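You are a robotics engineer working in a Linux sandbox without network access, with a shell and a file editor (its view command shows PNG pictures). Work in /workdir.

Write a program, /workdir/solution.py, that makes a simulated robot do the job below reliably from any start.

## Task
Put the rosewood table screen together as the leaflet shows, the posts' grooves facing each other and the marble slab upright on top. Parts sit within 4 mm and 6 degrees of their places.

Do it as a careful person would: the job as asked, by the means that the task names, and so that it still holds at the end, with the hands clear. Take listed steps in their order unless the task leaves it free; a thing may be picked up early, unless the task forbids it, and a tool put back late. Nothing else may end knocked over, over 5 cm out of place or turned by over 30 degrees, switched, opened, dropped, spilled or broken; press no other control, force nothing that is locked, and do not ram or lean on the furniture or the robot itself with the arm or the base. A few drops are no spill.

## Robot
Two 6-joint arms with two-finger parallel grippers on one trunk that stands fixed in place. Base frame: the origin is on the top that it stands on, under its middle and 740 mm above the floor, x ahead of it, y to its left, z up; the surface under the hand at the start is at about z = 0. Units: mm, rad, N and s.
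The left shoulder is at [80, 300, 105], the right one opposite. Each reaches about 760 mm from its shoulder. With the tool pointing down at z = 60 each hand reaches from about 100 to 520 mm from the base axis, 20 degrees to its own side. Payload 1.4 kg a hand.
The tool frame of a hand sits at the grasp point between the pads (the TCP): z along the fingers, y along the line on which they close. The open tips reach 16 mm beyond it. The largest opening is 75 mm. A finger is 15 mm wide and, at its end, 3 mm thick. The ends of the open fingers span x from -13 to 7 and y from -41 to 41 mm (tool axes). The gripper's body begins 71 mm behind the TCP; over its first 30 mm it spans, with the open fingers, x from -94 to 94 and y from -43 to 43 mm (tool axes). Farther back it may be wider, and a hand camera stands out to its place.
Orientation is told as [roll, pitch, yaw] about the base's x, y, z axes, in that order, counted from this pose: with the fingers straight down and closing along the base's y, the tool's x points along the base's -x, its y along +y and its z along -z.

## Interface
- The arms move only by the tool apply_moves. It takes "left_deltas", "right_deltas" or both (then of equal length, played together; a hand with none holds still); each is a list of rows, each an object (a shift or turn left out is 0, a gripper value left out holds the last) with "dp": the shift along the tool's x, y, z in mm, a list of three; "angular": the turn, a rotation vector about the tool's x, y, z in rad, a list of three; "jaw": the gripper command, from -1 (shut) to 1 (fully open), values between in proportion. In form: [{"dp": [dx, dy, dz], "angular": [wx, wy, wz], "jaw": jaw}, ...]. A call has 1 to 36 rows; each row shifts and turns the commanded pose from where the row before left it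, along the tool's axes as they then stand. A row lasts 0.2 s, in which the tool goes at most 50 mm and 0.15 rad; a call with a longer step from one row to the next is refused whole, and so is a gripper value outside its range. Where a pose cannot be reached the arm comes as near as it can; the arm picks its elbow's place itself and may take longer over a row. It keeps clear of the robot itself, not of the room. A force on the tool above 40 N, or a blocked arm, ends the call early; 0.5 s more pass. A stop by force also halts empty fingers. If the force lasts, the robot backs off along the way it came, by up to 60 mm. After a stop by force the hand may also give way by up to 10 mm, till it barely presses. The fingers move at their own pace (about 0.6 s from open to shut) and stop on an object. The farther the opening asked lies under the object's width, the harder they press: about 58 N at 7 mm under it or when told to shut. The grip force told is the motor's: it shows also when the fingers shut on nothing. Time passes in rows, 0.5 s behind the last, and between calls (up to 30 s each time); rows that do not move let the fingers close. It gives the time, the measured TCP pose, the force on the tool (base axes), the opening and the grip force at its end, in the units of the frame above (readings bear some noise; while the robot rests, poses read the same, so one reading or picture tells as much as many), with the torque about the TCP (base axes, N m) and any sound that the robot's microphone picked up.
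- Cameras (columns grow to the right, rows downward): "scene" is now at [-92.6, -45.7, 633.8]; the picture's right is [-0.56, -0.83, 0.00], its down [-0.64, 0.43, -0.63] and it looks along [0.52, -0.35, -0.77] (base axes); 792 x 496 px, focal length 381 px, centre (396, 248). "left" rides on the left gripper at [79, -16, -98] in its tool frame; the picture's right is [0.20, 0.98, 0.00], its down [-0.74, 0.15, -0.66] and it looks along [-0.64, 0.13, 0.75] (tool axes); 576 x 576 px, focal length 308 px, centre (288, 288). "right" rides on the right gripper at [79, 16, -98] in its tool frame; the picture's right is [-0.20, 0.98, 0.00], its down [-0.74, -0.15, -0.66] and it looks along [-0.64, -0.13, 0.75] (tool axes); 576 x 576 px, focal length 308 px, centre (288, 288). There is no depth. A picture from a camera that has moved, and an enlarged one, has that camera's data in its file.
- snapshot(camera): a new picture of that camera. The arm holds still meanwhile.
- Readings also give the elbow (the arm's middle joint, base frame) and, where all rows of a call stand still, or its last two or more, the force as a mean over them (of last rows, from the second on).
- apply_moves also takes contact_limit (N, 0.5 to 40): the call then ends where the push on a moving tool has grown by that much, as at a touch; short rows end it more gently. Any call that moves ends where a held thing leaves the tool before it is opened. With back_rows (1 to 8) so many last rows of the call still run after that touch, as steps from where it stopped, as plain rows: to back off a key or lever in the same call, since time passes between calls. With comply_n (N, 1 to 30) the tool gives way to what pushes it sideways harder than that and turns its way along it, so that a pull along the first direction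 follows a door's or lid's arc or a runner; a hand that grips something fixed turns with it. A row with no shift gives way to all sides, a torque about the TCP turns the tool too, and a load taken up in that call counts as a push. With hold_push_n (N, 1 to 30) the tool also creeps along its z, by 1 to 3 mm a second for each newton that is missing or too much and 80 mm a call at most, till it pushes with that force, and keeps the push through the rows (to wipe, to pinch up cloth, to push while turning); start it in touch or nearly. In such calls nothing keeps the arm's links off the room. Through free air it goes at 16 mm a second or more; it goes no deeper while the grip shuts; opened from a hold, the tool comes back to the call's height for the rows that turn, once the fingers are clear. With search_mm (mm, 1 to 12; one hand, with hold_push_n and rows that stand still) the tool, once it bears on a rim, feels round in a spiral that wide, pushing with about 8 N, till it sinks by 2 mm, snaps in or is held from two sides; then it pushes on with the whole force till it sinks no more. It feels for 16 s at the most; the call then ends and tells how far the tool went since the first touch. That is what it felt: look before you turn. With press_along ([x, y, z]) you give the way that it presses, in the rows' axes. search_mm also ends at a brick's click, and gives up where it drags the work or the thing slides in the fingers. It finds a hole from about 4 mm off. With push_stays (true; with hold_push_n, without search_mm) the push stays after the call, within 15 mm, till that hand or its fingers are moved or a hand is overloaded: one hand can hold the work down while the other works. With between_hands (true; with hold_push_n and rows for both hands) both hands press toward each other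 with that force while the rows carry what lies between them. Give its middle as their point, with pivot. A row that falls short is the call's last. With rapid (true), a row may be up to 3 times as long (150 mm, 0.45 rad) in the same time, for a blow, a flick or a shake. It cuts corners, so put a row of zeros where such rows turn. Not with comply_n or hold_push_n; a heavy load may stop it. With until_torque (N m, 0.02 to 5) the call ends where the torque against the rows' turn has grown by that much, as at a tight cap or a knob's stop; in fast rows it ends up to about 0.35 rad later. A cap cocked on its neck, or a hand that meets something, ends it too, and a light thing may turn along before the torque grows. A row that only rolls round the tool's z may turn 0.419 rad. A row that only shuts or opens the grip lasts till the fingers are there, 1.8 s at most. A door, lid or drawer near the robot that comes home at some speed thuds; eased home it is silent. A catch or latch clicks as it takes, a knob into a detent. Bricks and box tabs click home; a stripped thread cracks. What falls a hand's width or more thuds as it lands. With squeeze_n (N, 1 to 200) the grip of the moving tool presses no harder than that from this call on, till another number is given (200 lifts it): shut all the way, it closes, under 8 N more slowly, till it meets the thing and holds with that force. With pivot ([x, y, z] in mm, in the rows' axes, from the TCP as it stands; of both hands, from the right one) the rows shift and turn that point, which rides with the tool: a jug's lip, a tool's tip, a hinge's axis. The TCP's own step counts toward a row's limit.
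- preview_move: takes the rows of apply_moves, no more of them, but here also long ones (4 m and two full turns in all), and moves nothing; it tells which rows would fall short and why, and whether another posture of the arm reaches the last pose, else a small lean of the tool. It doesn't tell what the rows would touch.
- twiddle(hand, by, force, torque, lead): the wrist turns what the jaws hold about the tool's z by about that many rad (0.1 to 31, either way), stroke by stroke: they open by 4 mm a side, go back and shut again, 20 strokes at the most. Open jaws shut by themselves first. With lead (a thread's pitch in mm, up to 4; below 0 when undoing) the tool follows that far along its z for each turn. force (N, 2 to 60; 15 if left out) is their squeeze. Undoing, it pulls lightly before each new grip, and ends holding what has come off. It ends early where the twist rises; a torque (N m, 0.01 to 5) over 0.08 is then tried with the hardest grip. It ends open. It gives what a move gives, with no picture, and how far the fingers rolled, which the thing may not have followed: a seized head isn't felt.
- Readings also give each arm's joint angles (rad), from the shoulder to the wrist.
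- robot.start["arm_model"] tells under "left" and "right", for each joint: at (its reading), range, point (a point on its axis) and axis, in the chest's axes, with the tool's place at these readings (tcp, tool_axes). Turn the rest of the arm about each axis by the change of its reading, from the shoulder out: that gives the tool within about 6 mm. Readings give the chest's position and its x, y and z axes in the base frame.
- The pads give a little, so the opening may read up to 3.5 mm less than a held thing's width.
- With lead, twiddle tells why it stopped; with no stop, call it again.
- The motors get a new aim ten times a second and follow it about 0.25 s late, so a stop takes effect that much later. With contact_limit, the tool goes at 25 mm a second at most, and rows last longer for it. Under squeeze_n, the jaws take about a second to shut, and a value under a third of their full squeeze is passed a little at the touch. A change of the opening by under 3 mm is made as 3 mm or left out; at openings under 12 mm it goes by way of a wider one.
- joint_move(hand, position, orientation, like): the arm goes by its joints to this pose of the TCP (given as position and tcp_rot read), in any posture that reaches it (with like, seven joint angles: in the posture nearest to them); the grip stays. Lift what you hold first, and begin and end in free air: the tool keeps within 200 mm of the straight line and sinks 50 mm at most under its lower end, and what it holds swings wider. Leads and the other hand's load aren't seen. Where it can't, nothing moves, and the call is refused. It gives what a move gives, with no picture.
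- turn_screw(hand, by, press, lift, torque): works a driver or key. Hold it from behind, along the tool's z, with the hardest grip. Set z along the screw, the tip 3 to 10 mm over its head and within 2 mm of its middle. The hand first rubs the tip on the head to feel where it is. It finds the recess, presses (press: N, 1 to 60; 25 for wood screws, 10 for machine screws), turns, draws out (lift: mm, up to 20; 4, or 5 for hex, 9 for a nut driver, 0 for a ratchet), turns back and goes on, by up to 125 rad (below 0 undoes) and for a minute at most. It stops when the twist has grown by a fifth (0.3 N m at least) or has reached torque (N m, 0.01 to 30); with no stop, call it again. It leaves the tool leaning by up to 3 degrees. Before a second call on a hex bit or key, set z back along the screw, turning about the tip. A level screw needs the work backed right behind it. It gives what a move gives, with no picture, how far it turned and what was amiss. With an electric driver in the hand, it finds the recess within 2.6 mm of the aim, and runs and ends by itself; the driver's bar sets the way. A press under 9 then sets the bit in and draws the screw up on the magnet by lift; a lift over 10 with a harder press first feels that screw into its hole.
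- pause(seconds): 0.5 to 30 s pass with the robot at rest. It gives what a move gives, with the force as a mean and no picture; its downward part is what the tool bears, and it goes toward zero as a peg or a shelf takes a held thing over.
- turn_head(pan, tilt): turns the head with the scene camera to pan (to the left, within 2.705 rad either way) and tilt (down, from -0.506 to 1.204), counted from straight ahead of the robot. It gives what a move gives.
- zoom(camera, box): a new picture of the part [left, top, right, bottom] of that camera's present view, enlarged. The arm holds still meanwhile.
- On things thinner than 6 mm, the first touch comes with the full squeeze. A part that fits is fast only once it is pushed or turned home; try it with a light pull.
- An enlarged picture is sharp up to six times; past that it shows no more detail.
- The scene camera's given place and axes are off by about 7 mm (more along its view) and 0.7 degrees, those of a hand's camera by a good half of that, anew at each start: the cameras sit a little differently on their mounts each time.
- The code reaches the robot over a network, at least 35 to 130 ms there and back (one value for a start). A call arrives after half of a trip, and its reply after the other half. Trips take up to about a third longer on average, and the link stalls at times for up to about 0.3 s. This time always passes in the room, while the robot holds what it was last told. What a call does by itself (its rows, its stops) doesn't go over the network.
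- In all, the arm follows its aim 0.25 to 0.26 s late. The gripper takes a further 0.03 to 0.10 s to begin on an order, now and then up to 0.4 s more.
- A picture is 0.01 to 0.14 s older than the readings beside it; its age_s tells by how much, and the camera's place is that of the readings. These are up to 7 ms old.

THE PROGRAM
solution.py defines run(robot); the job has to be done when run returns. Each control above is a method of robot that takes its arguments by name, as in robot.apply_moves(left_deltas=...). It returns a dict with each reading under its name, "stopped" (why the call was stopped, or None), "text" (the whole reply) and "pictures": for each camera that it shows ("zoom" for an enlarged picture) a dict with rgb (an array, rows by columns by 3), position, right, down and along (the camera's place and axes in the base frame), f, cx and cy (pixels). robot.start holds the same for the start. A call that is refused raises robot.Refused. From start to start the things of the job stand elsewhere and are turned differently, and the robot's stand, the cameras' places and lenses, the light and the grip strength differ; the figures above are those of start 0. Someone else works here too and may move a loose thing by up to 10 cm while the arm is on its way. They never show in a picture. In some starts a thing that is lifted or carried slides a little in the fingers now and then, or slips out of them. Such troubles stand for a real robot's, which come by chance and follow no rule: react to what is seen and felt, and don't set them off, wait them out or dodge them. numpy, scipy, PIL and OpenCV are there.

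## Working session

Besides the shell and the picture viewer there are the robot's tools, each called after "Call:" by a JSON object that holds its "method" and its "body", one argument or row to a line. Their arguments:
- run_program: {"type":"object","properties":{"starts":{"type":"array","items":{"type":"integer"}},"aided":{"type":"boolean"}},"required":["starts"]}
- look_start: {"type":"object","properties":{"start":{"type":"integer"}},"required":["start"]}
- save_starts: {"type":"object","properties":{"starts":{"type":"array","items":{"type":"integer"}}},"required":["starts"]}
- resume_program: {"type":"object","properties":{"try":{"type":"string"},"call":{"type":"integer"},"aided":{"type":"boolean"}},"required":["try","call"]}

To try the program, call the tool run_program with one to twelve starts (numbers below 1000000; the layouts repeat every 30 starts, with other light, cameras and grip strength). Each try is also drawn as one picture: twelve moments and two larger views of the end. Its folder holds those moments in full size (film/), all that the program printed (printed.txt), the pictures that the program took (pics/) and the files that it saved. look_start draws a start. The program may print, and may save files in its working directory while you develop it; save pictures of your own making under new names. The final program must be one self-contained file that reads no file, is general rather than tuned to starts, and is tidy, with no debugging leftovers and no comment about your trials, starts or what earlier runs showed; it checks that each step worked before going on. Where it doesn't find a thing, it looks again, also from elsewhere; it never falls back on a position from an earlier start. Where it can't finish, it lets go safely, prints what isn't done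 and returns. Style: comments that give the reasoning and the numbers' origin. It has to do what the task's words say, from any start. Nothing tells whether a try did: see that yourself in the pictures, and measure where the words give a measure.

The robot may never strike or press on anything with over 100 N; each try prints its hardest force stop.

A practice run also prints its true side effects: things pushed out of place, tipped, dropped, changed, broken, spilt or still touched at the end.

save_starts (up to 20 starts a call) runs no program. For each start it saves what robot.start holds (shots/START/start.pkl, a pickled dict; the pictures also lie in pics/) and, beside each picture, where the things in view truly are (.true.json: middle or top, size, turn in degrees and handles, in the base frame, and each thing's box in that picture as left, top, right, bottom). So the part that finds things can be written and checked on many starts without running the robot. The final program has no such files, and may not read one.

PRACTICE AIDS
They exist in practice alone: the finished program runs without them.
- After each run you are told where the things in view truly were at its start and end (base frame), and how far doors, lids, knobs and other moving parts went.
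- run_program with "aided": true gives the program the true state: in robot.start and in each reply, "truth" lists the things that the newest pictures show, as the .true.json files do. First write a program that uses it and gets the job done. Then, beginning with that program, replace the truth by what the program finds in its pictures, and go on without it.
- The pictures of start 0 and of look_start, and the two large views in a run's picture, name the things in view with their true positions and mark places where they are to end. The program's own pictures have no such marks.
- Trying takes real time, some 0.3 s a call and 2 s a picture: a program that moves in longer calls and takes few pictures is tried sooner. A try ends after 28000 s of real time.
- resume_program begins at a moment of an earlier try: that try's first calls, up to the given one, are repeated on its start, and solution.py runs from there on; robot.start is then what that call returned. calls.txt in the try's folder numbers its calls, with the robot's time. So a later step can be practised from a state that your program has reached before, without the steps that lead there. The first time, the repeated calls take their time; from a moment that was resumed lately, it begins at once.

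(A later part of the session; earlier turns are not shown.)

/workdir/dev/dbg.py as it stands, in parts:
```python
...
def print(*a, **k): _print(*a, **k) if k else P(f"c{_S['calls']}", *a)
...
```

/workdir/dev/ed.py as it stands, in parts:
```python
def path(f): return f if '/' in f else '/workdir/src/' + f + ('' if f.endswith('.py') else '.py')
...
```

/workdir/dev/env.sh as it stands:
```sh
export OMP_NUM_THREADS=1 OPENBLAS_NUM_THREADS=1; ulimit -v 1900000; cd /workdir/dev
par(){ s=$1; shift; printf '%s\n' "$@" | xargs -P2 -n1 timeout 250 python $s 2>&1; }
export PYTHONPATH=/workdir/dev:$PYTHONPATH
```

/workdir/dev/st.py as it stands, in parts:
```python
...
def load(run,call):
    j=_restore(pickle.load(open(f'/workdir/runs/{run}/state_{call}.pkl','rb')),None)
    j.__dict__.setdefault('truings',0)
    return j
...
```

View /tmp/a.png

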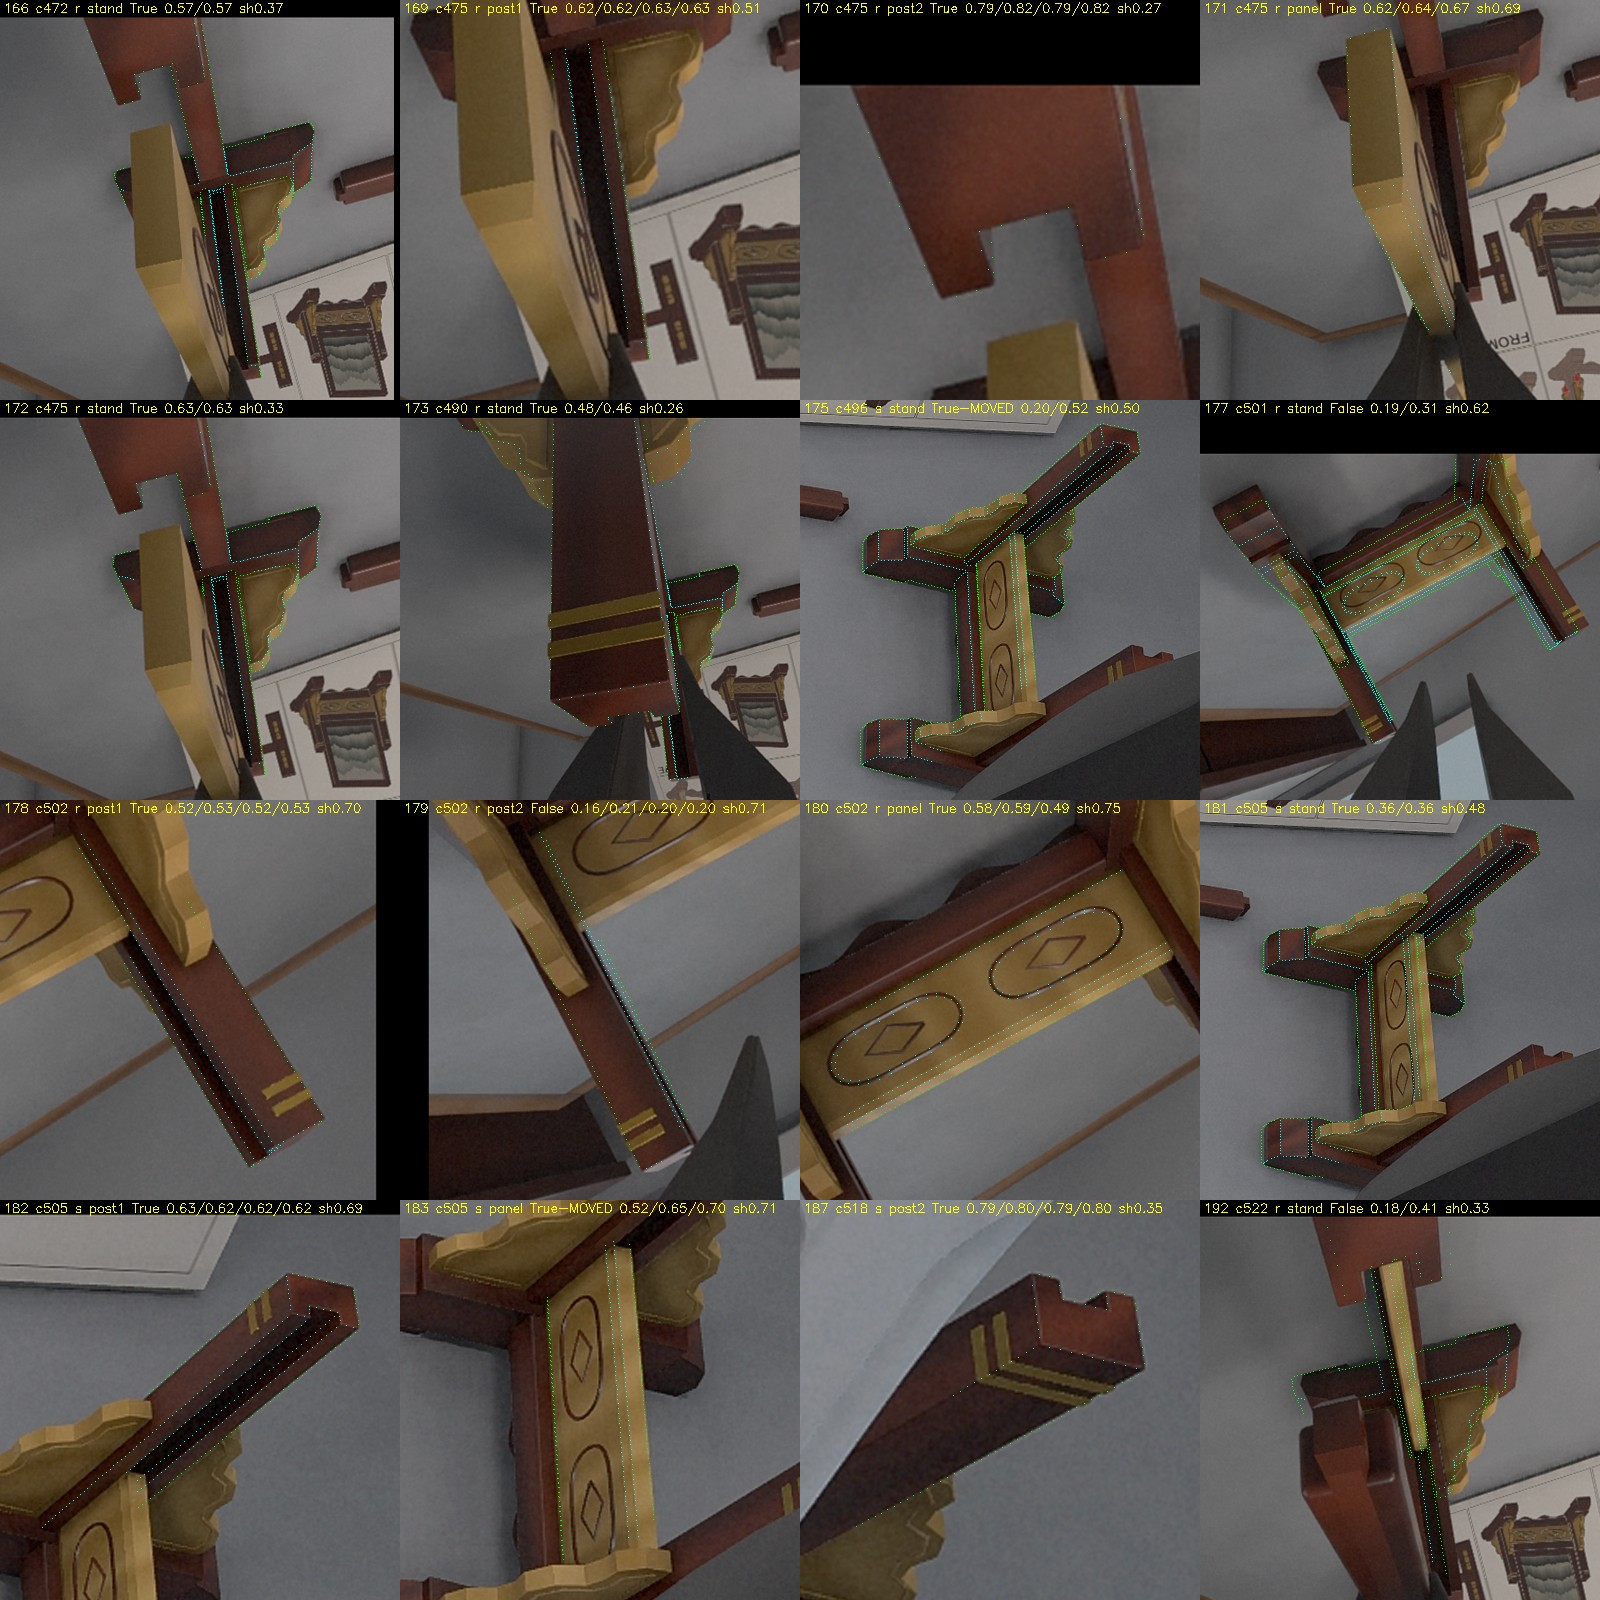

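```bash
cd /workdir/dev; . ./env.sh; f=../runs/072_start192/log.txt; for n in holder stand rail slab leaflet1; do grep "  at $n " $f | sed -E 's/ rel.*//; s/ +/ /g' | awk '{printf "%s ", $0} END {print ""}' | sed "s/at $n//g" | cut -c1-900; echo; done; grep -E "fit .* (holder|stand) " $f | awk -F'[][]' '$2+0>=380 && $2+0<=500' | cut -c1-120; grep turn_head ../runs/072_start192/calls.txt | awk '$1<640' | awk '{printf "%s ", $1}'
```

```text
[43]  [184.8 -47.8 10.4] [65]  [188.7 -48.7 10.4] [89]  [189. -48.3 10.4] [115]  [189.4 -47.7 10.4] [148]  [191. -47.7 10.4] [177]  [191.1 -47.6 10.4] [193]  [191.1 -47.7 10.4] [224]  [191.2 -47.6 10.4] [265]  [191.3 -47.7 10.4] [297]  [191.3 -47.8 10.4] [328]  [191.5 -48. 10.4] [360]  [191.8 -47.9 10.4] [390]  [192.1 -47.9 10.3] [421]  [192.4 -48. 10.3] [451]  [192.5 -48. 10.3] [505]  [192.5 -59.6 10.3] [570]  [193. -58.6 10.3] 

[43]  [ 253. -292.9 13.8] [65]  [ 256.9 -295.6 13.8] [89]  [ 279.7 -320.5 13.8] [115]  [ 280. -320. 13.8] [148]  [ 281.9 -319. 13.7] [177]  [ 282. -318.9 13.8] [193]  [ 263.2 -473.7 13.8] [224]  [ 264.1 -473.9 13.8] [265]  [ 263.3 -473.5 13.8] [297]  [ 263.7 -473.1 13.8] [328]  [ 263.6 -473.1 13.8] [360]  [ 263.5 -473.2 13.8] [390]  [ 264. -472.2 13.7] [421]  [ 264.1 -472.3 13.7] [451]  [ 264. -472.3 13.8] [505]  [ 265.7 -484.1 13.8] [570]  [ 266.7 -484.9 13.8] 

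[43]  [ 396.6 -347.1 8. ] [65]  [ 401.5 -349.2 7.9] [89]  [ 401.7 -348.8 7.9] [115]  [ 401.9 -348.3 7.9] [148]  [ 403.3 -348.4 7.9] [177]  [ 403.4 -348.4 7.9] [193]  [ 403.3 -348.6 7.9] [224]  [ 403.3 -348.6 7.9] [265]  [ 403.4 -348.5 7.9] [297]  [ 403.5 -348.5 7.9] [328]  [ 403.5 -348.5 7.9] [360]  [ 403.4 -348.8 7.9] [390]  [ 403.6 -348.8 7.9] [421]  [ 403.6 -348.9 7.9] [451]  [ 403.6 -348.9 7.9] [505]  [ 406. -348. 7.9] [570]  [ 262.7 -487.1 73.7] 

[43]  [234.7 -49.9 88.5] [65]  [238.7 -50.8 88.4] [89]  [239. -50.3 88.4] [115]  [239.3 -49.8 88.4] [148]  [240.9 -49.8 88.4] [177]  [241.1 -49.7 88.4] [193]  [241. -49.8 88.5] [224]  [241.2 -49.8 88.4] [265]  [241.3 -49.8 88.4] [297]  [241.2 -49.8 88.4] [328]  [241.4 -50. 88.5] [360]  [241.7 -49.9 88.4] [390]  [242.1 -49.9 88.4] [421]  [242.4 -50.1 88.4] [451]  [242.4 -50.1 88.4] [505]  [242.4 -61.5 88.5] [570]  [242.8 -60.5 88.5] 

[43]  [ 580.1 -391.3 132.5] [65]  [ 584.2 -392.7 132.5] [89]  [ 584.2 -392.4 132.5] [115]  [ 584.4 -391.9 132.5] [148]  [ 586.1 -392.8 132.5] [177]  [ 586.2 -392.8 132.5] [193]  [ 586.1 -393. 132.5] [224]  [ 586.1 -393. 132.5] [265]  [ 586.3 -392.9 132.5] [297]  [ 586.4 -392.8 132.5] [328]  [ 586.4 -392.8 132.5] [360]  [ 586.3 -393.2 132.5] [390]  [ 586.9 -392.9 132.5] [421]  [ 586.8 -393.2 132.5] [451]  [ 586.9 -393.1 132.5] [505]  [ 589.1 -391.9 132.5] [570]  [ 589.9 -391.7 132.5] 

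[381]   fit 132 c381 s stand True 0.53/0.54 sh0.22 f 1416 [-0.2  1.6 -0.7  0.2 -0.  -0.2]
[382]   fit 133 c382 r stand True 0.59/0.59 sh0.41 f 353 [ 0.4  0.1 -0.1  0.   0.   0.1]
[390]   fit 134 c390 r stand True 0.57/0.64 sh0.29 f 376 [-0.4 -1.2  0.2 -0.1 -0.  -0.2]
[396]   fit 135 c396 r holder True 0.63/0.64 sh0.61 f 434 [ 0.5 -0.5 -0.6 -0.1  0.1 -0.1]
[398]   fit 137 c398 r holder True 0.60/0.61 sh0.52 f 363 [-0.4  0.2 -0.4 -0.   0.1  0. ]
[438]   fit 149 c438 r stand True 0.44/0.43 sh0.40 f 436 [ 0.5 -0.7  0.5 -0.  -0.   0.2]
[440]   fit 150 c440 r stand True 0.46/0.47 sh0.47 f 362 [ 0.5  0.2  0.3  0.  -0.1  0.1]
[442]   fit 151 c442 s stand True 0.52/0.53 sh0.31 f 1400 [-0.3  0.4 -0.2  0.  -0.  -0.2]
[443]   fit 152 c443 r stand True 0.51/0.51 sh0.47 f 308 [ 0.3 -0.4 -0.1 -0.  -0.   0.1]
[451]   fit 153 c451 r stand True 0.49/0.50 sh0.36 f 458 [-0.8 -0.6  0.  -0.1  0.  -0.1]
[457]   fit 154 c457 r holder True 0.66/0.67 sh0.46 f 308 [-0.7  0.2 -0.4  0.   0.1 -0.1]
[459]   fit 156 c459 r holder True 0.62/0.62 sh0.52 f 308 [-0.3  0.3 -0.3 -0.   0.   0.1]
[470]   fit 162 c470 r stand True 0.61/0.61 sh0.33 f 466 [-0.2 -0.4 -0.2 -0.2  0.1 -0. ]
[472]   fit 166 c472 r stand True 0.57/0.57 sh0.37 f 461 [-0.1 -0.2 -0.2 -0.1  0.   0.1]
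[474]   fit 168 c474 s stand True 0.43/0.43 sh0.31 f 1260 [ 0.   0.2 -0.1 -0.  -0.  -0.1]
[475]   fit 172 c475 r stand True 0.63/0.63 sh0.33 f 415 [ 0.1 -0.  -0.2 -0.  -0.   0. ]
[490]   fit 173 c490 r stand True 0.48/0.46 sh0.26 f 358 [ 0.4 -0.4 -0.3 -0.1  0.   0.1]
[495]   fit 174 c495 s holder True-MOVED 0.22/0.63 sh0.69 f 1260 [ -0.5 -13.4   0.1   0.    0.    0.2]
[496]   fit 175 c496 s stand True-MOVED 0.20/0.52 sh0.50 f 1110 [  1.3 -13.7   1.2  -0.2  -0.1   0.1]
9 11 15 18 24 27 493 531 560 598 629 632 635 637 
```

```bash
cd /workdir/dev; cat ../src/i_eyes.py
```

```text
# ---------------------------------------------------------------------------------------------
# Looking
# ---------------------------------------------------------------------------------------------

# Share of a model's edges that a fit finds: 0.4 to 0.85 if it is true, by the light; at most 0.33
# after a wide search in a wrong place, and under 0.2 on the bare table.
FOUND, STILL_THERE = 0.45, 0.27
LIKELY = {'leaflet': 0.15, 'post': 0.62, 'rail': 0.62}    # colour scores worth a closer look; else 0.5
HEAD_TILT = 0.887      # shows the table from the robot's foot to the leaflet
THINGS = ('holder', 'leaflet1', 'leaflet2', 'stand', 'post1', 'post2', 'rail', *SLOTS)


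def node_of(camera):
    return f'{camera} camera'


def verdict(fit):
    """Whether a thing is there by this fit: True, False, or None if too little of it shows."""
    if fit is None or fit.shown < 0.12 and fit.support < 0.6:
        return None
    return True if fit.support > STILL_THERE else False if fit.shown > 0.3 else None


class Eyes:
    def __init__(self, robot, belief, arms):
        self.robot, self.belief, self.arms = robot, belief, arms
        self.lenses = {camera: View(node_of(camera), picture) for camera, picture in robot.start['pictures'].items()}
        self.mounts = {}
        self.contents = {'holder': SLOTS}    # what stands in the things that are yet to be found
        self.fallen = set()                  # kinds of which a part may lie any way up
        self.unproven = set()                # fallen posts, whose grooves may have been out of sight
        self.last_seen = {}                  # where the thing of each kind was that has gone last
        self.mirages = np.zeros((0, 3))      # middles of things that were not there after all
        # The mounts are off by some 7 mm and 0.7 degrees, the hands' by half of that; most along the view.
        belief.put('head', None, camera_pose(robot.start['pictures']['scene']), spread(0.3, 0.03))
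        belief.put(node_of('scene'), 'head', np.eye(4), spread([4, 4, 8], 0.5))

    def mount(self, side):
        """Learn where a resting hand's camera is said to sit."""
        picture = self.robot.snapshot(camera=side)['pictures'][side]
        self.mounts[side] = inverse(NOMINAL[side].tool(self.belief.joints[side])) @ camera_pose(picture)
        self.belief.put(node_of(side), side, self.mounts[side], spread([2.5, 2.5, 5], 0.3))

    def view(self, camera, window=None):
        if window is None:
            picture = self.robot.snapshot(camera=camera)['pictures'][camera]
        else:
            picture = self.robot.zoom(camera=camera, box=window)['pictures']['zoom']
        if camera in SIDES:
            joints = self.arms[camera].solve(camera_pose(picture) @ inverse(self.mounts[camera]))
            if np.isfinite(joints).all():
                self.arms[camera].note_joints(joints, self.belief.opening[camera])
        return View(node_of(camera), picture, window and self.lenses[camera].grey)

    def turn_head(self, pan, tilt=HEAD_TILT):
        self.robot.turn_head(pan=float(pan), tilt=float(tilt))
        picture = self.robot.snapshot(camera='scene')['pictures']['scene']
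        self.belief.put('head', None, camera_pose(picture), spread(0.3, 0.03))
        return View(node_of('scene'), picture)

    def close_up(self, camera, points, margin):
        """An enlarged view of these points of the base frame, with some mm round them."""
        lens = self.lenses[camera]
        seen = apply(inverse(self.belief.pose(lens.camera)), points)
        if camera == 'scene' and not lens.covers(seen, 25).all():
            x, y, z = points.mean(0) - self.belief.pose('head')[:3, 3]
            self.turn_head(np.arctan2(y, x), min(np.arctan2(-z, np.hypot(x, y)), 1.2))
            seen = apply(inverse(self.belief.pose(lens.camera)), points)
        pixels, border = lens.project(seen), margin * lens.focal / np.maximum(seen[:, 2:], 50)
        low, high = np.clip([(pixels - border).min(0), (pixels + border).max(0)], 0, lens.size)
        share = max(((high - low) / lens.size).max(), 1 / 5)
        if share > 0.9:
            return self.view(camera)
        low = np.clip((low + high - share * lens.size) / 2, 0, (1 - share) * lens.size)
        return self.view(camera, np.r_[low, low + share * lens.size].round().tolist())

    def corners(self, names):
        return np.vstack([apply(self.belief.pose(name), shape_of(name).corners) for name in names])

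    def freedoms(self, name):
        """Covariances of how a thing may have moved, when it has: the likely way first."""
        parent, pose = self.belief.parent[name], self.belief.local[name]
        if parent is None:
            slides, into = on_table(name, pose, 10, 6), adjoint(shift(*shape_of(name).centre))
            return [slides] + [0.5 * slides + into @ spread(5, 2.5) @ into.T] * (name == 'panel')    # it may lean
        if parent in SIDES:
            # Between the pads it slides downward, and hardly turns.  Seen edge on, it would fit
            # many a wrong pose if it were given more freedom.
            down = np.r_[unit(self.belief.pose(parent)[2, :3] * [1, 0, 1]), 0, 0, 0]
            slides = spread([0.8, 0.3, 0.8], np.array([0.5, 1.5, 0.5])) + 7 ** 2 * np.outer(down, down)
            return [adjoint(inverse(pose)) @ cov @ adjoint(inverse(pose)).T
                    for cov in (slides, spread([5, 0.3, 5], np.array([0.5, 4, 0.5])))]
        if parent == 'holder':    # its slots are wide enough to lean in
            return [spread([0.7, 0.8, 0.4], np.array([6, 1.5, 1.5])), spread([2, 2, 5], np.array([10, 4, 3]))]
        if name in BARS:    # they can push the posts aside, or bind
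            return [spread([2.5, 1.2, height], np.array([1.2, 0.7, 0.7])) for height in (0.7, 15)]
        splay = [spread(0.3, np.array([0.6, 3.0, 0.5]))] * (kind_of(name) == 'post')
        return [spread([0.6, 0.8, 3], 1.5), *splay, spread([0.6, 0.8, 6], 1.5)]

    def around(self, eye):
        """The bodies other than the camera's own housing."""
        return [(owner, body, pose) for owner, body, pose in self.belief.bodies()
                if not body.holds(apply(inverse(pose), eye[None, :3, 3]), 3.0)[0]]

    def model(self, view, name):
        """The thing with all that stands in it, and whatever may hide them in this view."""
        belief, family = self.belief, self.belief.family(name)
        members = [(shape_of(member), np.eye(4) if member == name else belief.local[member]) for member in family]
        eye = belief.pose(view.camera)
        others = [(body, inverse(eye) @ pose, 8.0 if owner in SIDES and node_of(owner) != view.camera else 1.0)
                  for owner, body, pose in self.around(eye) if owner not in family]
        return members, others

    def fit(self, view, name, slack_cov=0.0):
        members, others = self.model(view, name)
        expected = self.belief.relative(view.camera, name)[0]
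        return fit_model(view, members, expected, self.belief.doubt(view.camera, name) + slack_cov, others)

    def possible(self, view, name, fit):
        """A part cannot be lower than its slot or seat, however well some parallel edge there fits.

        A leaflet faces its reader; turned round, its model would fit the ruled lines of the print.
        """
        if kind_of(name) == 'leaflet':
            return inverse(fit.pose)[Y, 3] < 0
        parent = self.belief.parent[name]
        seats = [pose for seat, pose in PLACES.get(parent, {}).items() if kind_of(seat) == kind_of(name)]
        return not seats or (inverse(self.belief.relative(view.camera, parent)[0]) @ fit.pose - seats[0])[2, 3] > -6

    def is_pinned(self, view, name, fit):
        """The edges of a post or rail that lies would fit anywhere along it, so its ends have to show."""
        return (kind_of(name) not in ('post', 'rail') or self.belief.parent[name] is not None
                or ends_show(view, shape_of(name), fit.pose, [other[:2] for other in self.model(view, name)[1]]))

    def recognise(self, view, name):
        """Correct the belief by this view of a thing.  True, False, or None if too little shows."""
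        if name == 'slab' and node_of(self.belief.parent[name]) == view.camera:
            if slide := slide_of(view, SHAPES[name], self.belief.relative(view.camera, name)[0]):
                self.belief.local[name] = self.belief.local[name] @ shift(z=-slide)
                self.belief.loosen(name, spread([1, 0.2, 1.5], 0.3))
        freedoms = self.freedoms(name)
        self.belief.loosen(name, 0.04 ** 2 * freedoms[0])
        fit, taken = self.fit(view, name), 0.0
        # The grip tells that a held part is there.  Where it is, the head may judge only if much of it shows.
        held = self.belief.parent[name] in SIDES
        least, shown = STILL_THERE if held else FOUND, 0.45 if held and view.camera == node_of('scene') else 0.12
        for freedom in freedoms:
            moved = fit and self.fit(view, name, freedom)
            if (moved and moved.shown > shown and moved.support > least and self.possible(view, name, moved)
                    and outdoes(view, moved, fit)
                    and (gap(fit.pose, moved.pose)[0] < 10 or self.is_pinned(view, name, moved))):
                fit, taken = moved, freedom
        self.belief.loosen(name, taken)
        if verdict(fit):
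            self.belief.observe(view.camera, name, fit.pose, fit.information)
        return verdict(fit)

    def view_of(self, camera, names):
        doubt = max(np.sqrt(self.belief.doubt(node_of(camera), name).diagonal()[:3].max()) for name in names)
        points = self.corners([member for name in names for member in self.belief.family(name)])
        return self.close_up(camera, points, 14 + 2.5 * doubt)

    def look(self, camera, names):
        """Look at the things in one picture; tells for each whether it was there."""
        view = self.view_of(camera, names)
        return {name: self.recognise(view, name) for name in names}

    def has_risen(self, camera, name):
        """Whether a thing that should lie on the table is seen to have been pulled up."""
        view = self.close_up(camera, self.corners([name]), 40)
        down, up = self.fit(view, name), self.fit(view, name, spread([1.5, 1.5, 15], np.array([3, 3, 1])))
        return bool(down and up and outdoes(view, up, down) and (self.belief.pose(view.camera) @ up.pose)[2, 3] > 7)

    def notches(self, camera, name):
        """How clearly, from 0 to 1, the groove's notch shows in a standing post's top, for each quarter turn.

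        The groove's long edges are dark on dark, and tell much less.
        """
        view, scores = self.view_of(camera, [name]), np.zeros(4)
        for quarter in range(4):
            if fit := self.fit(view, name, self.freedoms(name)[0]):
                x, y, z = fit.edges.points.T
                notch = agreement(view, fit.pose, fit.edges)[(x > 0) & (np.abs(y) < 5) & (z > POST_LENGTH - 0.1)]
                scores[quarter] = notch.sum() / max(len(notch), 8)
            self.belief.relabel(name, turn(Z, 90 * DEG))
        return scores

    def forget(self, name):
        if self.belief.parent[name] is not None or kind_of(name) == 'bracket':
            self.fallen.add(kind_of(name))
        self.last_seen[kind_of(name)] = self.corners([name]).mean(0) * [1, 1, 0]
        self.contents[name] = {member: self.belief.local[member] for member in self.belief.family(name)[1:]}
        self.belief.drop(name)

    def refute(self, name):
        """Forget a thing that is not where it was believed to be; what was seen there may deceive again."""
        self.mirages = np.vstack([self.mirages, apply(self.belief.pose(name), shape_of(name).centre[None])])
        self.forget(name)

    def on_table(self):
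        return [name for name in self.belief.things()
                if self.belief.parent[name] is None and kind_of(name) != 'leaflet']

    def forget_loose_parts(self):
        """When the work is stuck, one of them may have been taken for another."""
        for name in self.on_table():
            if kind_of(name) in ORDER:
                self.forget(name)

    def review(self):
        """Look again at all that is known, and forget what has gone."""
        for name in self.on_table():
            view = self.view_of('scene', [name])
            if self.recognise(view, name) is False:
                self.refute(name)
                continue
            # Parts that stand in it are partly hidden: good enough to count them, not to measure them.
            for member in self.belief.family(name)[1:]:
                if verdict(self.fit(view, member)) is False and self.recognise(view, member) is False:
                    self.forget(member)

    def missing(self, kind=None):
        """The things to be looked for; what stands in a missing thing will be found with it."""
        elsewhere = [member for name, members in self.contents.items() if name not in self.belief.parent
                     for member in members]
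        return [name for name in THINGS if kind in (None, kind_of(name))
                and name not in self.belief.parent and name not in elsewhere]

    def lacking(self):
        """A leaflet is only an obstacle, and one that the head cannot see is out of the way."""
        return [name for name in self.missing() if kind_of(name) != 'leaflet']

    def suppose(self, name, parent, pose):
        self.belief.put(name, parent, pose, spread(0.1, 0.1))
        self.belief.loosen(name, self.freedoms(name)[-1])
        for member, place in self.contents.get(name, {}).items():
            self.belief.put(member, name, place, spread([0.7, 0.7, 0.3], 0.8))

    def credit(self, view, name, fit):
        """How strongly edges and colours speak for a fit; 0 if they leave doubt."""
        members, others = self.model(view, name)
        others = [(shape, fit.pose @ place) for shape, place in members[1:]] + [other[:2] for other in others]
        # A true fit matches by 0.7 or more.  A leaflet is printed all over, so there only the edges tell.
        match = 0.85 if kind_of(name) == 'leaflet' else colour_match(view, shape_of(name), fit.pose, others)
        # Colour makes up for the faint edges of dark wood; the light parts look just like their holder.
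        colour = 0.4 * (match - 0.7) * (name == 'holder' or shape_of(name).colour != 'boxwood')
        middle = apply(self.belief.pose(view.camera) @ fit.pose, shape_of(name).centre[None])
        deceived = min((np.linalg.norm(self.mirages - middle, axis=1) < 25).sum(), 3)
        if fit.support + colour < FOUND + 0.04 * deceived or match < 0.6:
            return 0.0
        # The empty slot has the panel's colour and edges like its own, but no carving.
        carving = agreement(view, fit.pose, fit.edges)[fit.edges.carved]
        if name == 'panel' and carving.sum() < 0.35 * carving.size + 4:
            return 0.0
        # Each edge that is found speaks for a model, and each that is missing against it.
        # A post that is taken end for end has nearly as many, but its match is 0.1 lower.
        return (fit.support - STILL_THERE) * fit.edges.weights.sum() + 200 * match

    def identify(self, camera, guesses):
        """Enlarge the place of these guesses (kind, parent, pose) and take the one that fits best.

        Returns the thing's name, or None, and whether it is sure.
        """
        belief = self.belief
        points = [apply(belief.pose(parent) @ pose, SHAPES[kind].corners) for kind, parent, pose in guesses]
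        view, trials = self.close_up(camera, np.vstack(points), 30), []
        for kind, parent, pose in guesses:
            for name in self.missing(kind)[:1]:
                self.suppose(name, parent, pose)
                fit = self.fit(view, name)
                if fit and fit.shown > 0.35 and self.possible(view, name, fit):
                    off = (belief.pose(view.camera) @ fit.pose - belief.pose(name))[:3] @ [*SHAPES[kind].centre, 1]
                    if credit := self.credit(view, name, fit):
                        trials.append((credit, fit, np.linalg.norm(off), name, parent, pose))
                belief.drop(name)
        if not trials:
            return None, False
        _, fit, distance, name, *place = max(trials, key=lambda trial: trial[0])
        self.suppose(name, *place)
        belief.observe(view.camera, name, fit.pose, fit.information)
        if kind_of(name) == 'post' and 'post' in self.fallen:
            self.unproven.add(name)
        # A fit that has come a long way may have stopped short of the truth; for a leaflet that will do.
        return name, (distance < 18 or kind_of(name) == 'leaflet') and self.is_pinned(view, name, fit)

    def try_usual_places(self, camera, kind):
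        """A part that has got away may well be in a slot or seat, and look there like one that lies."""
        for parent, places in PLACES.items():
            for pose in (pose for seat, pose in places.items() if kind_of(seat) == kind):
                taken = any(gap(pose, self.belief.local[name])[0] < 10 for name in self.belief.family(parent)[1:])
                if parent in self.belief.parent and kind in self.fallen and self.missing(kind) and not taken:
                    poses = pose @ turn(Z, np.arange(4 if kind == 'post' else 1) * 90 * DEG)
                    self.identify(camera, [(kind, parent, turned) for turned in poses])
        if kind == 'panel' and kind in self.fallen and self.missing(kind):
            self.try_carving(camera)

    def try_carving(self, camera):
        """A fallen panel may lie on the holder or lean on anything; its carving tells how."""
        view = self.close_up(camera, self.last_seen['panel'][None], 130)
        poses = [max(self.belief.pose(view.camera) @ pose @ PANEL_TURNS, key=lambda pose: pose[2, Z])
                 for pose in carved_faces(view)]
        if guesses := [('panel', None, pose) for pose in poses if -20 < pose[2] @ [*SHAPES['panel'].centre, 1] < 100]:
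            self.identify(camera, guesses)

    def ground_panel(self):
        """One view leaves the height of a fallen panel in doubt, but it rests on the table or the holder."""
        belief, skin = self.belief, SHAPES['panel'].skin
        for _ in range(3):
            pose = belief.pose('panel')
            footprint = apply(inverse(belief.pose('holder')) @ pose, skin) * [1, 1, 0]
            over = SHAPES['holder'].holds(footprint + 10 * UP, -3.0)
            heights = apply(pose, skin)[:, 2] - HOLDER_TOP * over
            if abs(heights.min()) < 8:
                rate = np.r_[pose[2, :3], np.cross(skin[heights.argmin()], pose[2, :3])]
                belief.observe(None, 'panel', shift(z=-heights.min()) @ pose, np.outer(rate, rate) / 0.5 ** 2)

    def survey(self):
        """Search the whole table with the head's camera."""
        if not self.lacking():
            return
        shots = [(self.turn_head(pan), self.belief.pose('head')) for pan in (0.35, -0.7)]
        for kind in dict.fromkeys(map(kind_of, THINGS)):
            self.try_usual_places('scene', kind)
            for view, head in shots:
                self.comb('scene', view, head @ self.belief.local[view.camera], kind)

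    def glance(self, side):
        """Take in all that a hand's camera sees."""
        view = self.view(side)
        for name in self.on_table():
            self.recognise(view, name)
        for kind in dict.fromkeys(map(kind_of, self.lacking())):
            self.try_usual_places(side, kind)
            self.comb(side, view, self.belief.pose(view.camera), kind)

    def in_sight(self, side, q, points):
        """For each posture, which points the hand's camera would see well."""
        cameras = self.belief.linkage(side).tool(q) @ self.mounts[side]
        rays = points - cameras[:, None, :3, 3]
        seen, distance = rays @ cameras[:, :3, :3], np.linalg.norm(rays, axis=2)
        # The fingers cover the lower half of the picture.
        return (self.lenses[side].covers(seen, 110) & (seen[..., 1] < 0)
                & (distance < 420) & (rays[..., 2] < -0.55 * distance))

    def hidden(self, points):
        """Which of the points the head's camera cannot see."""
        eye = self.belief.pose(node_of('scene'))[:3, 3]
        hidden = np.zeros(len(points), bool)
        for _, body, pose in self.belief.bodies():
            hidden |= body.hides(apply(inverse(pose), eye[None])[0], apply(inverse(pose), points), 5.0)
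            hidden &= ~body.holds(apply(inverse(pose), points), 5.0)
        return hidden

    def comb(self, camera, view, eye, kind):
        """Try the likeliest places for a missing kind of thing in one view."""
        if not self.missing(kind):
            return
        covered = silhouettes(view, eye, [piece[1:] for piece in self.around(eye)], 1)
        found = [place for rest in self.rests(kind) for place in search(view, eye, covered, kind, rest)]
        found = [(score, pose, apply(pose, SHAPES[kind].centre[None])) for score, pose in found
                 if score > LIKELY.get(kind, 0.5)]
        tried = []
        # A thing that has fallen or been moved is seldom over 100 mm from where it was.
        for _, pose, centre in sorted(found, key=lambda place: max(
                np.linalg.norm(place[2] - self.last_seen.get(kind, place[2])) - 100, 0) / 300 - place[0]):
            if not self.missing(kind) or len(tried) > 2:
                break
            taken = any(shape_of(name).holds(apply(inverse(at), centre), 12.0)[0]
                        for name, at in self.belief.scene().items())
            if not taken and all(np.linalg.norm(centre - other) > 15 for other in tried):
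                tried.append(centre)
                self.make_sure(camera, kind, pose)

    def make_sure(self, camera, kind, pose):
        """Identify what lies at a likely place; if that leaves doubt, once more from where the fit ended."""
        for _ in range(2):
            name, sure = self.identify(camera, self.look_alikes(kind, pose))
            if sure or name is None:
                return
            kind, pose = kind_of(name), self.belief.pose(name)
            self.belief.drop(name)

    def rests(self, kind):
        return RESTS.get(kind, [])[:None if kind in self.fallen else 1]

    def look_alikes(self, kind, pose):
        """Guesses that show much the same patch of colour."""
        centre = shift(*(pose @ [*SHAPES[kind].centre, 1])[:2])
        if kind in ('holder', 'stand'):
            return [(kind, None, centre @ end @ inverse(centre) @ pose) for end in BOTH_WAYS]
        if kind not in ('post', 'rail'):
            return [(kind, None, pose)]
        length = pose[:3, Z if kind == 'post' else X]
        lying = centre @ turn(Z, np.arctan2(length[1], length[0]))
        return [('rail', None, lying)] + [('post', None, lying @ end @ rest)
                                          for rest in self.rests('post') for end in BOTH_WAYS]
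```

```bash
cd /workdir/dev; cat ../src/d_belief.py
```

```text
# ---------------------------------------------------------------------------------------------
# What is believed: where things are, and how the robot's readings err
# ---------------------------------------------------------------------------------------------

# A joint's true angle is its reading plus these terms.  Each row gives the spread, in degrees,
# for the six joints; the sizes come from fitting the terms to many views of a thing at rest.
JOINT_TERMS = DEG * np.array([
    [0.6, 0.6, 0.8, 2.2, 1.8, 1.8],           # a fixed offset
    [0.0, 0.05, 0.08, 0.3, 0.3, 0.3],         # bending, per N m of the weight's torque
    [0.0, 0.15, 0.0, 0.15, 0.15, 0.1],        # play, taken up on the side of that torque
    [0.07, 0.05, 0.05, 0.07, 0.07, 0.15],     # play, taken up by the last motion
    [0.1, 0.1, 0.15, 0.25, 0.2, 0.15],        # per rad away from the working posture
    [0.1, 0.07, 0.09, 0.15, 0.12, 0.15]])     # the rest, which holds only near one posture
USUAL_BENDING = DEG * np.array([0, 0.04, 0.14, 0.45, 0, 0])
WORKING_POSTURE = np.array([0, 0.3, 1.6, 0.8, 0, 0])
REST_RANGE = 0.6       # rad of joint motion over which that rest is forgotten
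# Rough weights in N: (link, weight, place in the link's frame).
LINK_WEIGHTS = ((1, 13.7, (0, 0, 132)), (2, 9.8, (122, 0, 30)), (3, 4.4, (0, 0, -74)),
                (4, 3.9, (0, 0, -30)), (6, 5.9, (-39, 0, -81)))
NO_LOAD = (0.0, (0, 0, 0))    # weight of a held thing, and its place in the tool frame


def spread(shifts, degrees):
    """Covariance of a twist from standard deviations along and about the axes."""
    return np.diag(np.r_[np.ones(3) * shifts, np.ones(3) * degrees * DEG] ** 2)


def on_table(name, pose, millimetres, degrees):
    """Covariance, in its own frame, of a thing that can only shift and turn on the table."""
    into = adjoint(make_pose(pose[:3, :3].T, shape_of(name).centre))
    return into @ spread([millimetres, millimetres, 0.1], np.array([0.05, 0.05, degrees])) @ into.T


class Belief:
    """An error-state Kalman filter over a tree of frames.

    Cameras and things are nodes with a pose relative to a parent: the base (None), a hand, the
    head, the holder or the stand.  A hand's pose follows from its arm's base, the joint readings
    and the error terms above.  One fit of a thing in a picture corrects everything on the way between the two.
    """

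    def __init__(self):
        self.cov = np.zeros((0, 0))
        self.slots, self.parent, self.local = {}, {}, {}
        self.terms, self.joints, self.lag, self.opening, self.load = {}, {}, {}, {}, {}
        for side in SIDES:
            self.reset(side, np.diag(JOINT_TERMS.ravel() ** 2))
            self.terms[side] = np.zeros(JOINT_TERMS.shape)
            self.terms[side][1] = USUAL_BENDING
            self.lag[side], self.load[side] = np.zeros(6), NO_LOAD
            # An arm's base was found up to 17 mm and 1 degree from where the readings have it.
            self.put(f'{side} base', None, NOMINAL[side].base, spread([12, 12, 5], np.array([0.4, 0.8, 0.2])))

    def reset(self, name, cov):
        """Forget how the name's error was tied to the others, and give it this covariance."""
        if name not in self.slots:
            self.slots[name] = slice(len(self.cov), len(self.cov) + len(cov))
            self.cov = np.pad(self.cov, (0, len(cov)))
        slot = self.slots[name]
        self.cov[slot], self.cov[:, slot] = 0, 0
        self.cov[slot, slot] = cov

    def put(self, name, parent, pose, cov):
        self.parent[name], self.local[name] = parent, pose
        self.reset(name, cov)

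    def hand_over(self, name, side, grasp):
        """Tie a thing to the hand that has gripped it: the pads centre it and square it up."""
        pose, rates = self.relative(side, name)
        free, slot = np.diag([1, 0, 1, 0, 1, 0]), self.slots[name]
        self.parent[name], self.local[name] = side, twist(free @ untwist(pose @ grasp)) @ inverse(grasp)
        rates = adjoint(grasp) @ free @ adjoint(pose) @ rates
        self.cov[slot] = rates @ self.cov
        self.cov[:, slot] = self.cov @ rates.T
        self.loosen(name, adjoint(grasp) @ spread(0.4, np.array([1.0, 0.6, 1.0])) @ adjoint(grasp).T)

    def relabel(self, name, symmetry):
        """Count a thing's pose in another frame, in which it looks the same."""
        slot, into = self.slots[name], adjoint(inverse(symmetry))
        self.local[name] = self.local[name] @ symmetry
        self.cov[slot] = into @ self.cov[slot]
        self.cov[:, slot] = self.cov[:, slot] @ into.T

    def drop(self, name):
        for member in self.family(name):
            del self.parent[member], self.local[member]

    def loosen(self, name, cov):
        self.cov[self.slots[name], self.slots[name]] += cov

    def things(self):
        return [name for name in self.parent if kind_of(name) in SHAPES]

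    def family(self, name):
        return [name] + [other for other in self.things() if self.parent[other] == name]

    def scene(self):
        """Poses in the base frame of all things that are not in a hand."""
        return {name: self.pose(name) for name in self.things() if self.parent[name] not in SIDES}

    def read_arm(self, side, joints, aimed, opening):
        """Take in new readings of an arm, and the joint angles that it was aimed at."""
        moved = np.linalg.norm(joints - self.joints.get(side, joints))
        keep = np.exp(-moved / REST_RANGE)
        rest = slice(self.slots[side].stop - 6, self.slots[side].stop)
        self.terms[side][-1] *= keep
        self.cov[rest] *= keep
        self.cov[:, rest] *= keep
        self.cov[rest, rest] += (1 - keep ** 2) * np.diag(JOINT_TERMS[-1] ** 2)
        self.joints[side], self.opening[side] = joints, opening
        self.lag[side] = np.tanh(np.nan_to_num(aimed - joints) / 0.004)

    def torques(self, side, q):
        """N m with which the weights turn each joint at these readings."""
        links, torque = NOMINAL[side].links(q), np.zeros(6)
        for link, weight, place in (*LINK_WEIGHTS, (6, *self.load[side])):
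            point = links[link][:3] @ [*place, 1]
            for joint in range(min(link + 1, 6)):
                arm, axis = point - links[joint][:3, 3], links[joint][:3, JOINT_AXES[joint]]
                torque[joint] += weight * (arm[0] * axis[1] - arm[1] * axis[0]) / 1000
        return torque

    def factors(self, side, q):
        """What each error term is multiplied by at these joint readings."""
        torque = self.torques(side, q)
        return np.array([np.ones(6), torque, np.tanh(torque / 0.04), self.lag[side],
                         q - WORKING_POSTURE, np.ones(6)])

    def linkage(self, side, near=WORKING_POSTURE):
        """The arm's true kinematics near a posture."""
        return Linkage(side, self.local[f'{side} base'], (self.terms[side] * self.factors(side, near)).sum(0))

    def frame(self, name):
        """Pose in the base frame, and its twist there for each error of the state."""
        if name is None:
            return np.eye(4), np.zeros((6, len(self.cov)))
        if name in SIDES:
            q, rates = self.joints[name], self.frame(f'{name} base')[1]
            factors, links = self.factors(name, q), self.linkage(name, q).links(q)
            axes = np.array([adjoint(link)[:, 3 + axis] for link, axis in zip(links, JOINT_AXES)]).T
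            rates[:, self.slots[name]] = np.hstack([axes * row for row in factors])
            return links[-1], rates
        pose, rates = self.frame(self.parent[name])
        pose = pose @ self.local[name]
        rates[:, self.slots[name]] = adjoint(pose)
        return pose, rates

    def pose(self, name):
        if name is None:
            return np.eye(4)
        if name in SIDES:
            return self.linkage(name, self.joints[name]).tool(self.joints[name])
        return self.pose(self.parent[name]) @ self.local[name]

    def relative(self, observer, name):
        """The name's pose as seen from the observer, and its own-frame twist for each error."""
        (near, near_rates), (far, far_rates) = self.frame(observer), self.frame(name)
        return inverse(near) @ far, adjoint(inverse(far)) @ (far_rates - near_rates)

    def doubt(self, observer, name):
        """Covariance of that relative pose."""
        rates = self.relative(observer, name)[1]
        return rates @ self.cov @ rates.T

    def observe(self, observer, name, measured, information):
        """Iterated Kalman update with a measured relative pose and its information matrix."""
        applied = np.zeros(len(self.cov))
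        for _ in range(3):
            pose, rates = self.relative(observer, name)
            linked = self.cov @ rates.T
            gain = linked @ np.linalg.solve(np.eye(6) + information @ rates @ linked, information)
            step = gain @ (untwist(inverse(pose) @ measured) + rates @ applied) - applied
            applied += step
            for node in self.parent:
                self.local[node] = self.local[node] @ twist(step[self.slots[node]])
            for side in SIDES:
                self.terms[side] += step[self.slots[side]].reshape(JOINT_TERMS.shape)
        self.cov -= gain @ linked.T
        self.cov = (self.cov + self.cov.T) / 2

    def bodies(self):
        """Name, body and pose of everything that can stand in a camera's way."""
        found = [(name, shape_of(name), self.pose(name)) for name in self.things()]
        for side in SIDES:
            q = self.joints[side]
            found += [(side, *piece) for piece in self.linkage(side, q).bodies(q, self.opening[side])]
        return found + [('trunk', *piece) for piece in self.fixed_bodies()]

    def fixed_bodies(self):
        return [(TRUNK, np.eye(4))] + [(TURRET, self.local[f'{side} base']) for side in SIDES]
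```

```bash
cd /workdir/dev; . ./env.sh; ls ../runs/072_start192/ | head -40; sed -n 150,200p dbg.py; cat st.py | head -30; python - <<'E'
import json,glob,os
fs=sorted(glob.glob('/workdir/runs/072_start192/pics/*.json'),key=lambda f:int(os.path.basename(f).split('_')[0]))
last=None
for f in fs[:260]:
    d=json.load(open(f))
    p=d.get('position')
    if p and p[2]>600:
        k=(tuple(round(x,1) for x in p),tuple(round(x,3) for x in d['along']))
        if k!=last: print(os.path.basename(f),k); last=k
E
```

```text
calls.txt
film
film.png
log.txt
obs.pkl
ov.pkl
pics
printed.txt
solution.py
state_115.pkl
state_148.pkl
state_177.pkl
state_193.pkl
state_224.pkl
state_265.pkl
state_297.pkl
state_328.pkl
state_360.pkl
state_390.pkl
state_421.pkl
state_43.pkl
state_451.pkl
state_505.pkl
state_570.pkl
state_65.pkl
state_89.pkl
    if isinstance(o, dict): return {k: _dump(v) if k != 'failed' else [] for k, v in o.items()}
    return o
def _load(o):
    if isinstance(o, tuple) and o and isinstance(o[0], str) and o[0] == '@obj':
        x = object.__new__(globals()[o[1]]); x.__dict__.update({k: _load(v) for k, v in o[2].items()}); return x
    if isinstance(o, dict): return {k: _load(v) for k, v in o.items()}
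    return o
def _save(job, path):
    try: _pk.dump(dict(job=_dump(job), belief=_dump(job.belief), arms=_dump(job.arms), calls=_S['calls']), open(path, 'wb'))
    except Exception as e: P('save failed', repr(e))
def _restore(d, robot, job=None):
    d = _load(d); j = d['job']
    if job is not None: job.__dict__.update(vars(j)); j = job
    j.belief = d['belief']; j.arms = d['arms']; _S['calls'] = d['calls']
    for x in (j.eyes, *j.arms.values()): x.robot = robot; x.belief = j.belief
    j.eyes.__dict__.setdefault('mirages', np.zeros((0, 3))); j.eyes.__dict__.setdefault('unproven', set(OPT.get('unproven', ()))); j.eyes.arms = j.arms; j.robot = robot; j.room.belief = j.belief
    for k, a in j.arms.items():
        a.nominal = NOMINAL[k]
        if not hasattr(a, 'goal'): a.goal = a.nominal.joints(a.aim); a.heading = np.zeros(6); a.lead = np.zeros(6)
        if np.isscalar(j.belief.load[k]): j.belief.load[k] = NO_LOAD
    return j
STATE = None
_run = run
def run(robot):
    R = _Robot(robot)
    globals().update({k: v for k, v in OPT.items() if k.isupper()})
    if STATE:
        d = _pk.loads(_zl.decompress(_b64.b64decode(STATE)))
        Job.__init__ = lambda s, r: _restore(d, r, s) and None
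        Job.wake = lambda s: None
        if not OPT.get('stock'):
            _w, _t = Job.withdraw, Job.take_stock
            def _once(s): Job.withdraw, Job.take_stock = _w, _t
            Job.withdraw = lambda s: None; Job.take_stock = _once
    try: _run(R)
    except Exception as e: P('EXC', repr(e)); L(_tb.format_exc()); isinstance(e, (Trouble, SystemError)) or print(''.join(_tb.format_tb(e.__traceback__)[-2:])[-400:])
    _pk.dump(_OV, open('ov.pkl', 'wb')); _pk.dump(_OBS, open('obs.pkl', 'wb'))
    P(*_S.get('seq', [])); P(f"end calls {_S['calls']} pics {_S['pics']} real {_tm.time() - _S['t0']:.0f}s sim {_S['t']:.0f}s")
"""load a saved state offline: from st import *; job=load('026_start45',377)"""
import sys,pickle,io,contextlib,os,time
_cwd=os.getcwd(); os.makedirs('/tmp/stw',exist_ok=True); os.chdir('/tmp/stw')
exec(open('/workdir/dev/core.py').read()+open('/workdir/dev/dbg.py').read())
os.chdir(_cwd)
print=_print
def load(run,call):
    j=_restore(pickle.load(open(f'/workdir/runs/{run}/state_{call}.pkl','rb')),None)
    j.__dict__.setdefault('truings',0)
    return j
def planner(j):
    standing,filled=j.progress()
    return Planner(j.room,j.belief.scene(),standing,filled,j.failed)
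000_scene.json ((-95.1, -29.1, 621.9), (0.461, -0.206, -0.863))
011_scene.json ((-83.5, 28.0, 633.7), (0.594, 0.218, -0.775))
013_scene.json ((-97.6, -52.4, 633.8), (0.484, -0.406, -0.775))
017_scene.json ((-79.7, 50.5, 658.5), (0.695, 0.437, -0.57))
020_scene.json ((-105.7, -58.0, 631.2), (0.415, -0.443, -0.795))
027_scene.json ((-96.2, 63.3, 647.3), (0.529, 0.526, -0.666))
030_scene.json ((-110.6, -75.7, 648.2), (0.411, -0.63, -0.658))
534_scene.json ((-90.5, 5.5, 620.5), (0.486, 0.039, -0.873))
573_scene.json ((-107.5, -71.7, 645.3), (0.432, -0.59, -0.682))
602_scene.json ((-90.4, 2.3, 620.4), (0.486, 0.017, -0.874))
604_zoom.json ((-90.4, 2.4, 620.4), (0.486, 0.017, -0.874))
626_zoom.json ((-90.4, 2.3, 620.4), (0.486, 0.017, -0.874))
641_scene.json ((-107.6, -71.7, 645.1), (0.431, -0.589, -0.684))
673_scene.json ((-95.1, 5.2, 616.3), (0.432, 0.035, -0.901))
676_scene.json ((-106.9, -71.4, 645.5), (0.437, -0.588, -0.68))
677_zoom.json ((-107.0, -71.4, 645.5), (0.437, -0.588, -0.68))
679_scene.json ((-83.5, 28.0, 633.8), (0.594, 0.218, -0.774))
681_scene.json ((-97.7, -52.6, 633.8), (0.484, -0.408, -0.774))
736_scene.json ((-83.4, 27.9, 633.8), (0.595, 0.217, -0.774))
738_scene.json ((-97.6, -52.5, 633.8), (0.485, -0.407, -0.774))
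794_scene.json ((-83.4, 27.8, 633.9), (0.595, 0.216, -0.774))
796_scene.json ((-97.7, -52.6, 633.9), (0.484, -0.408, -0.774))
```

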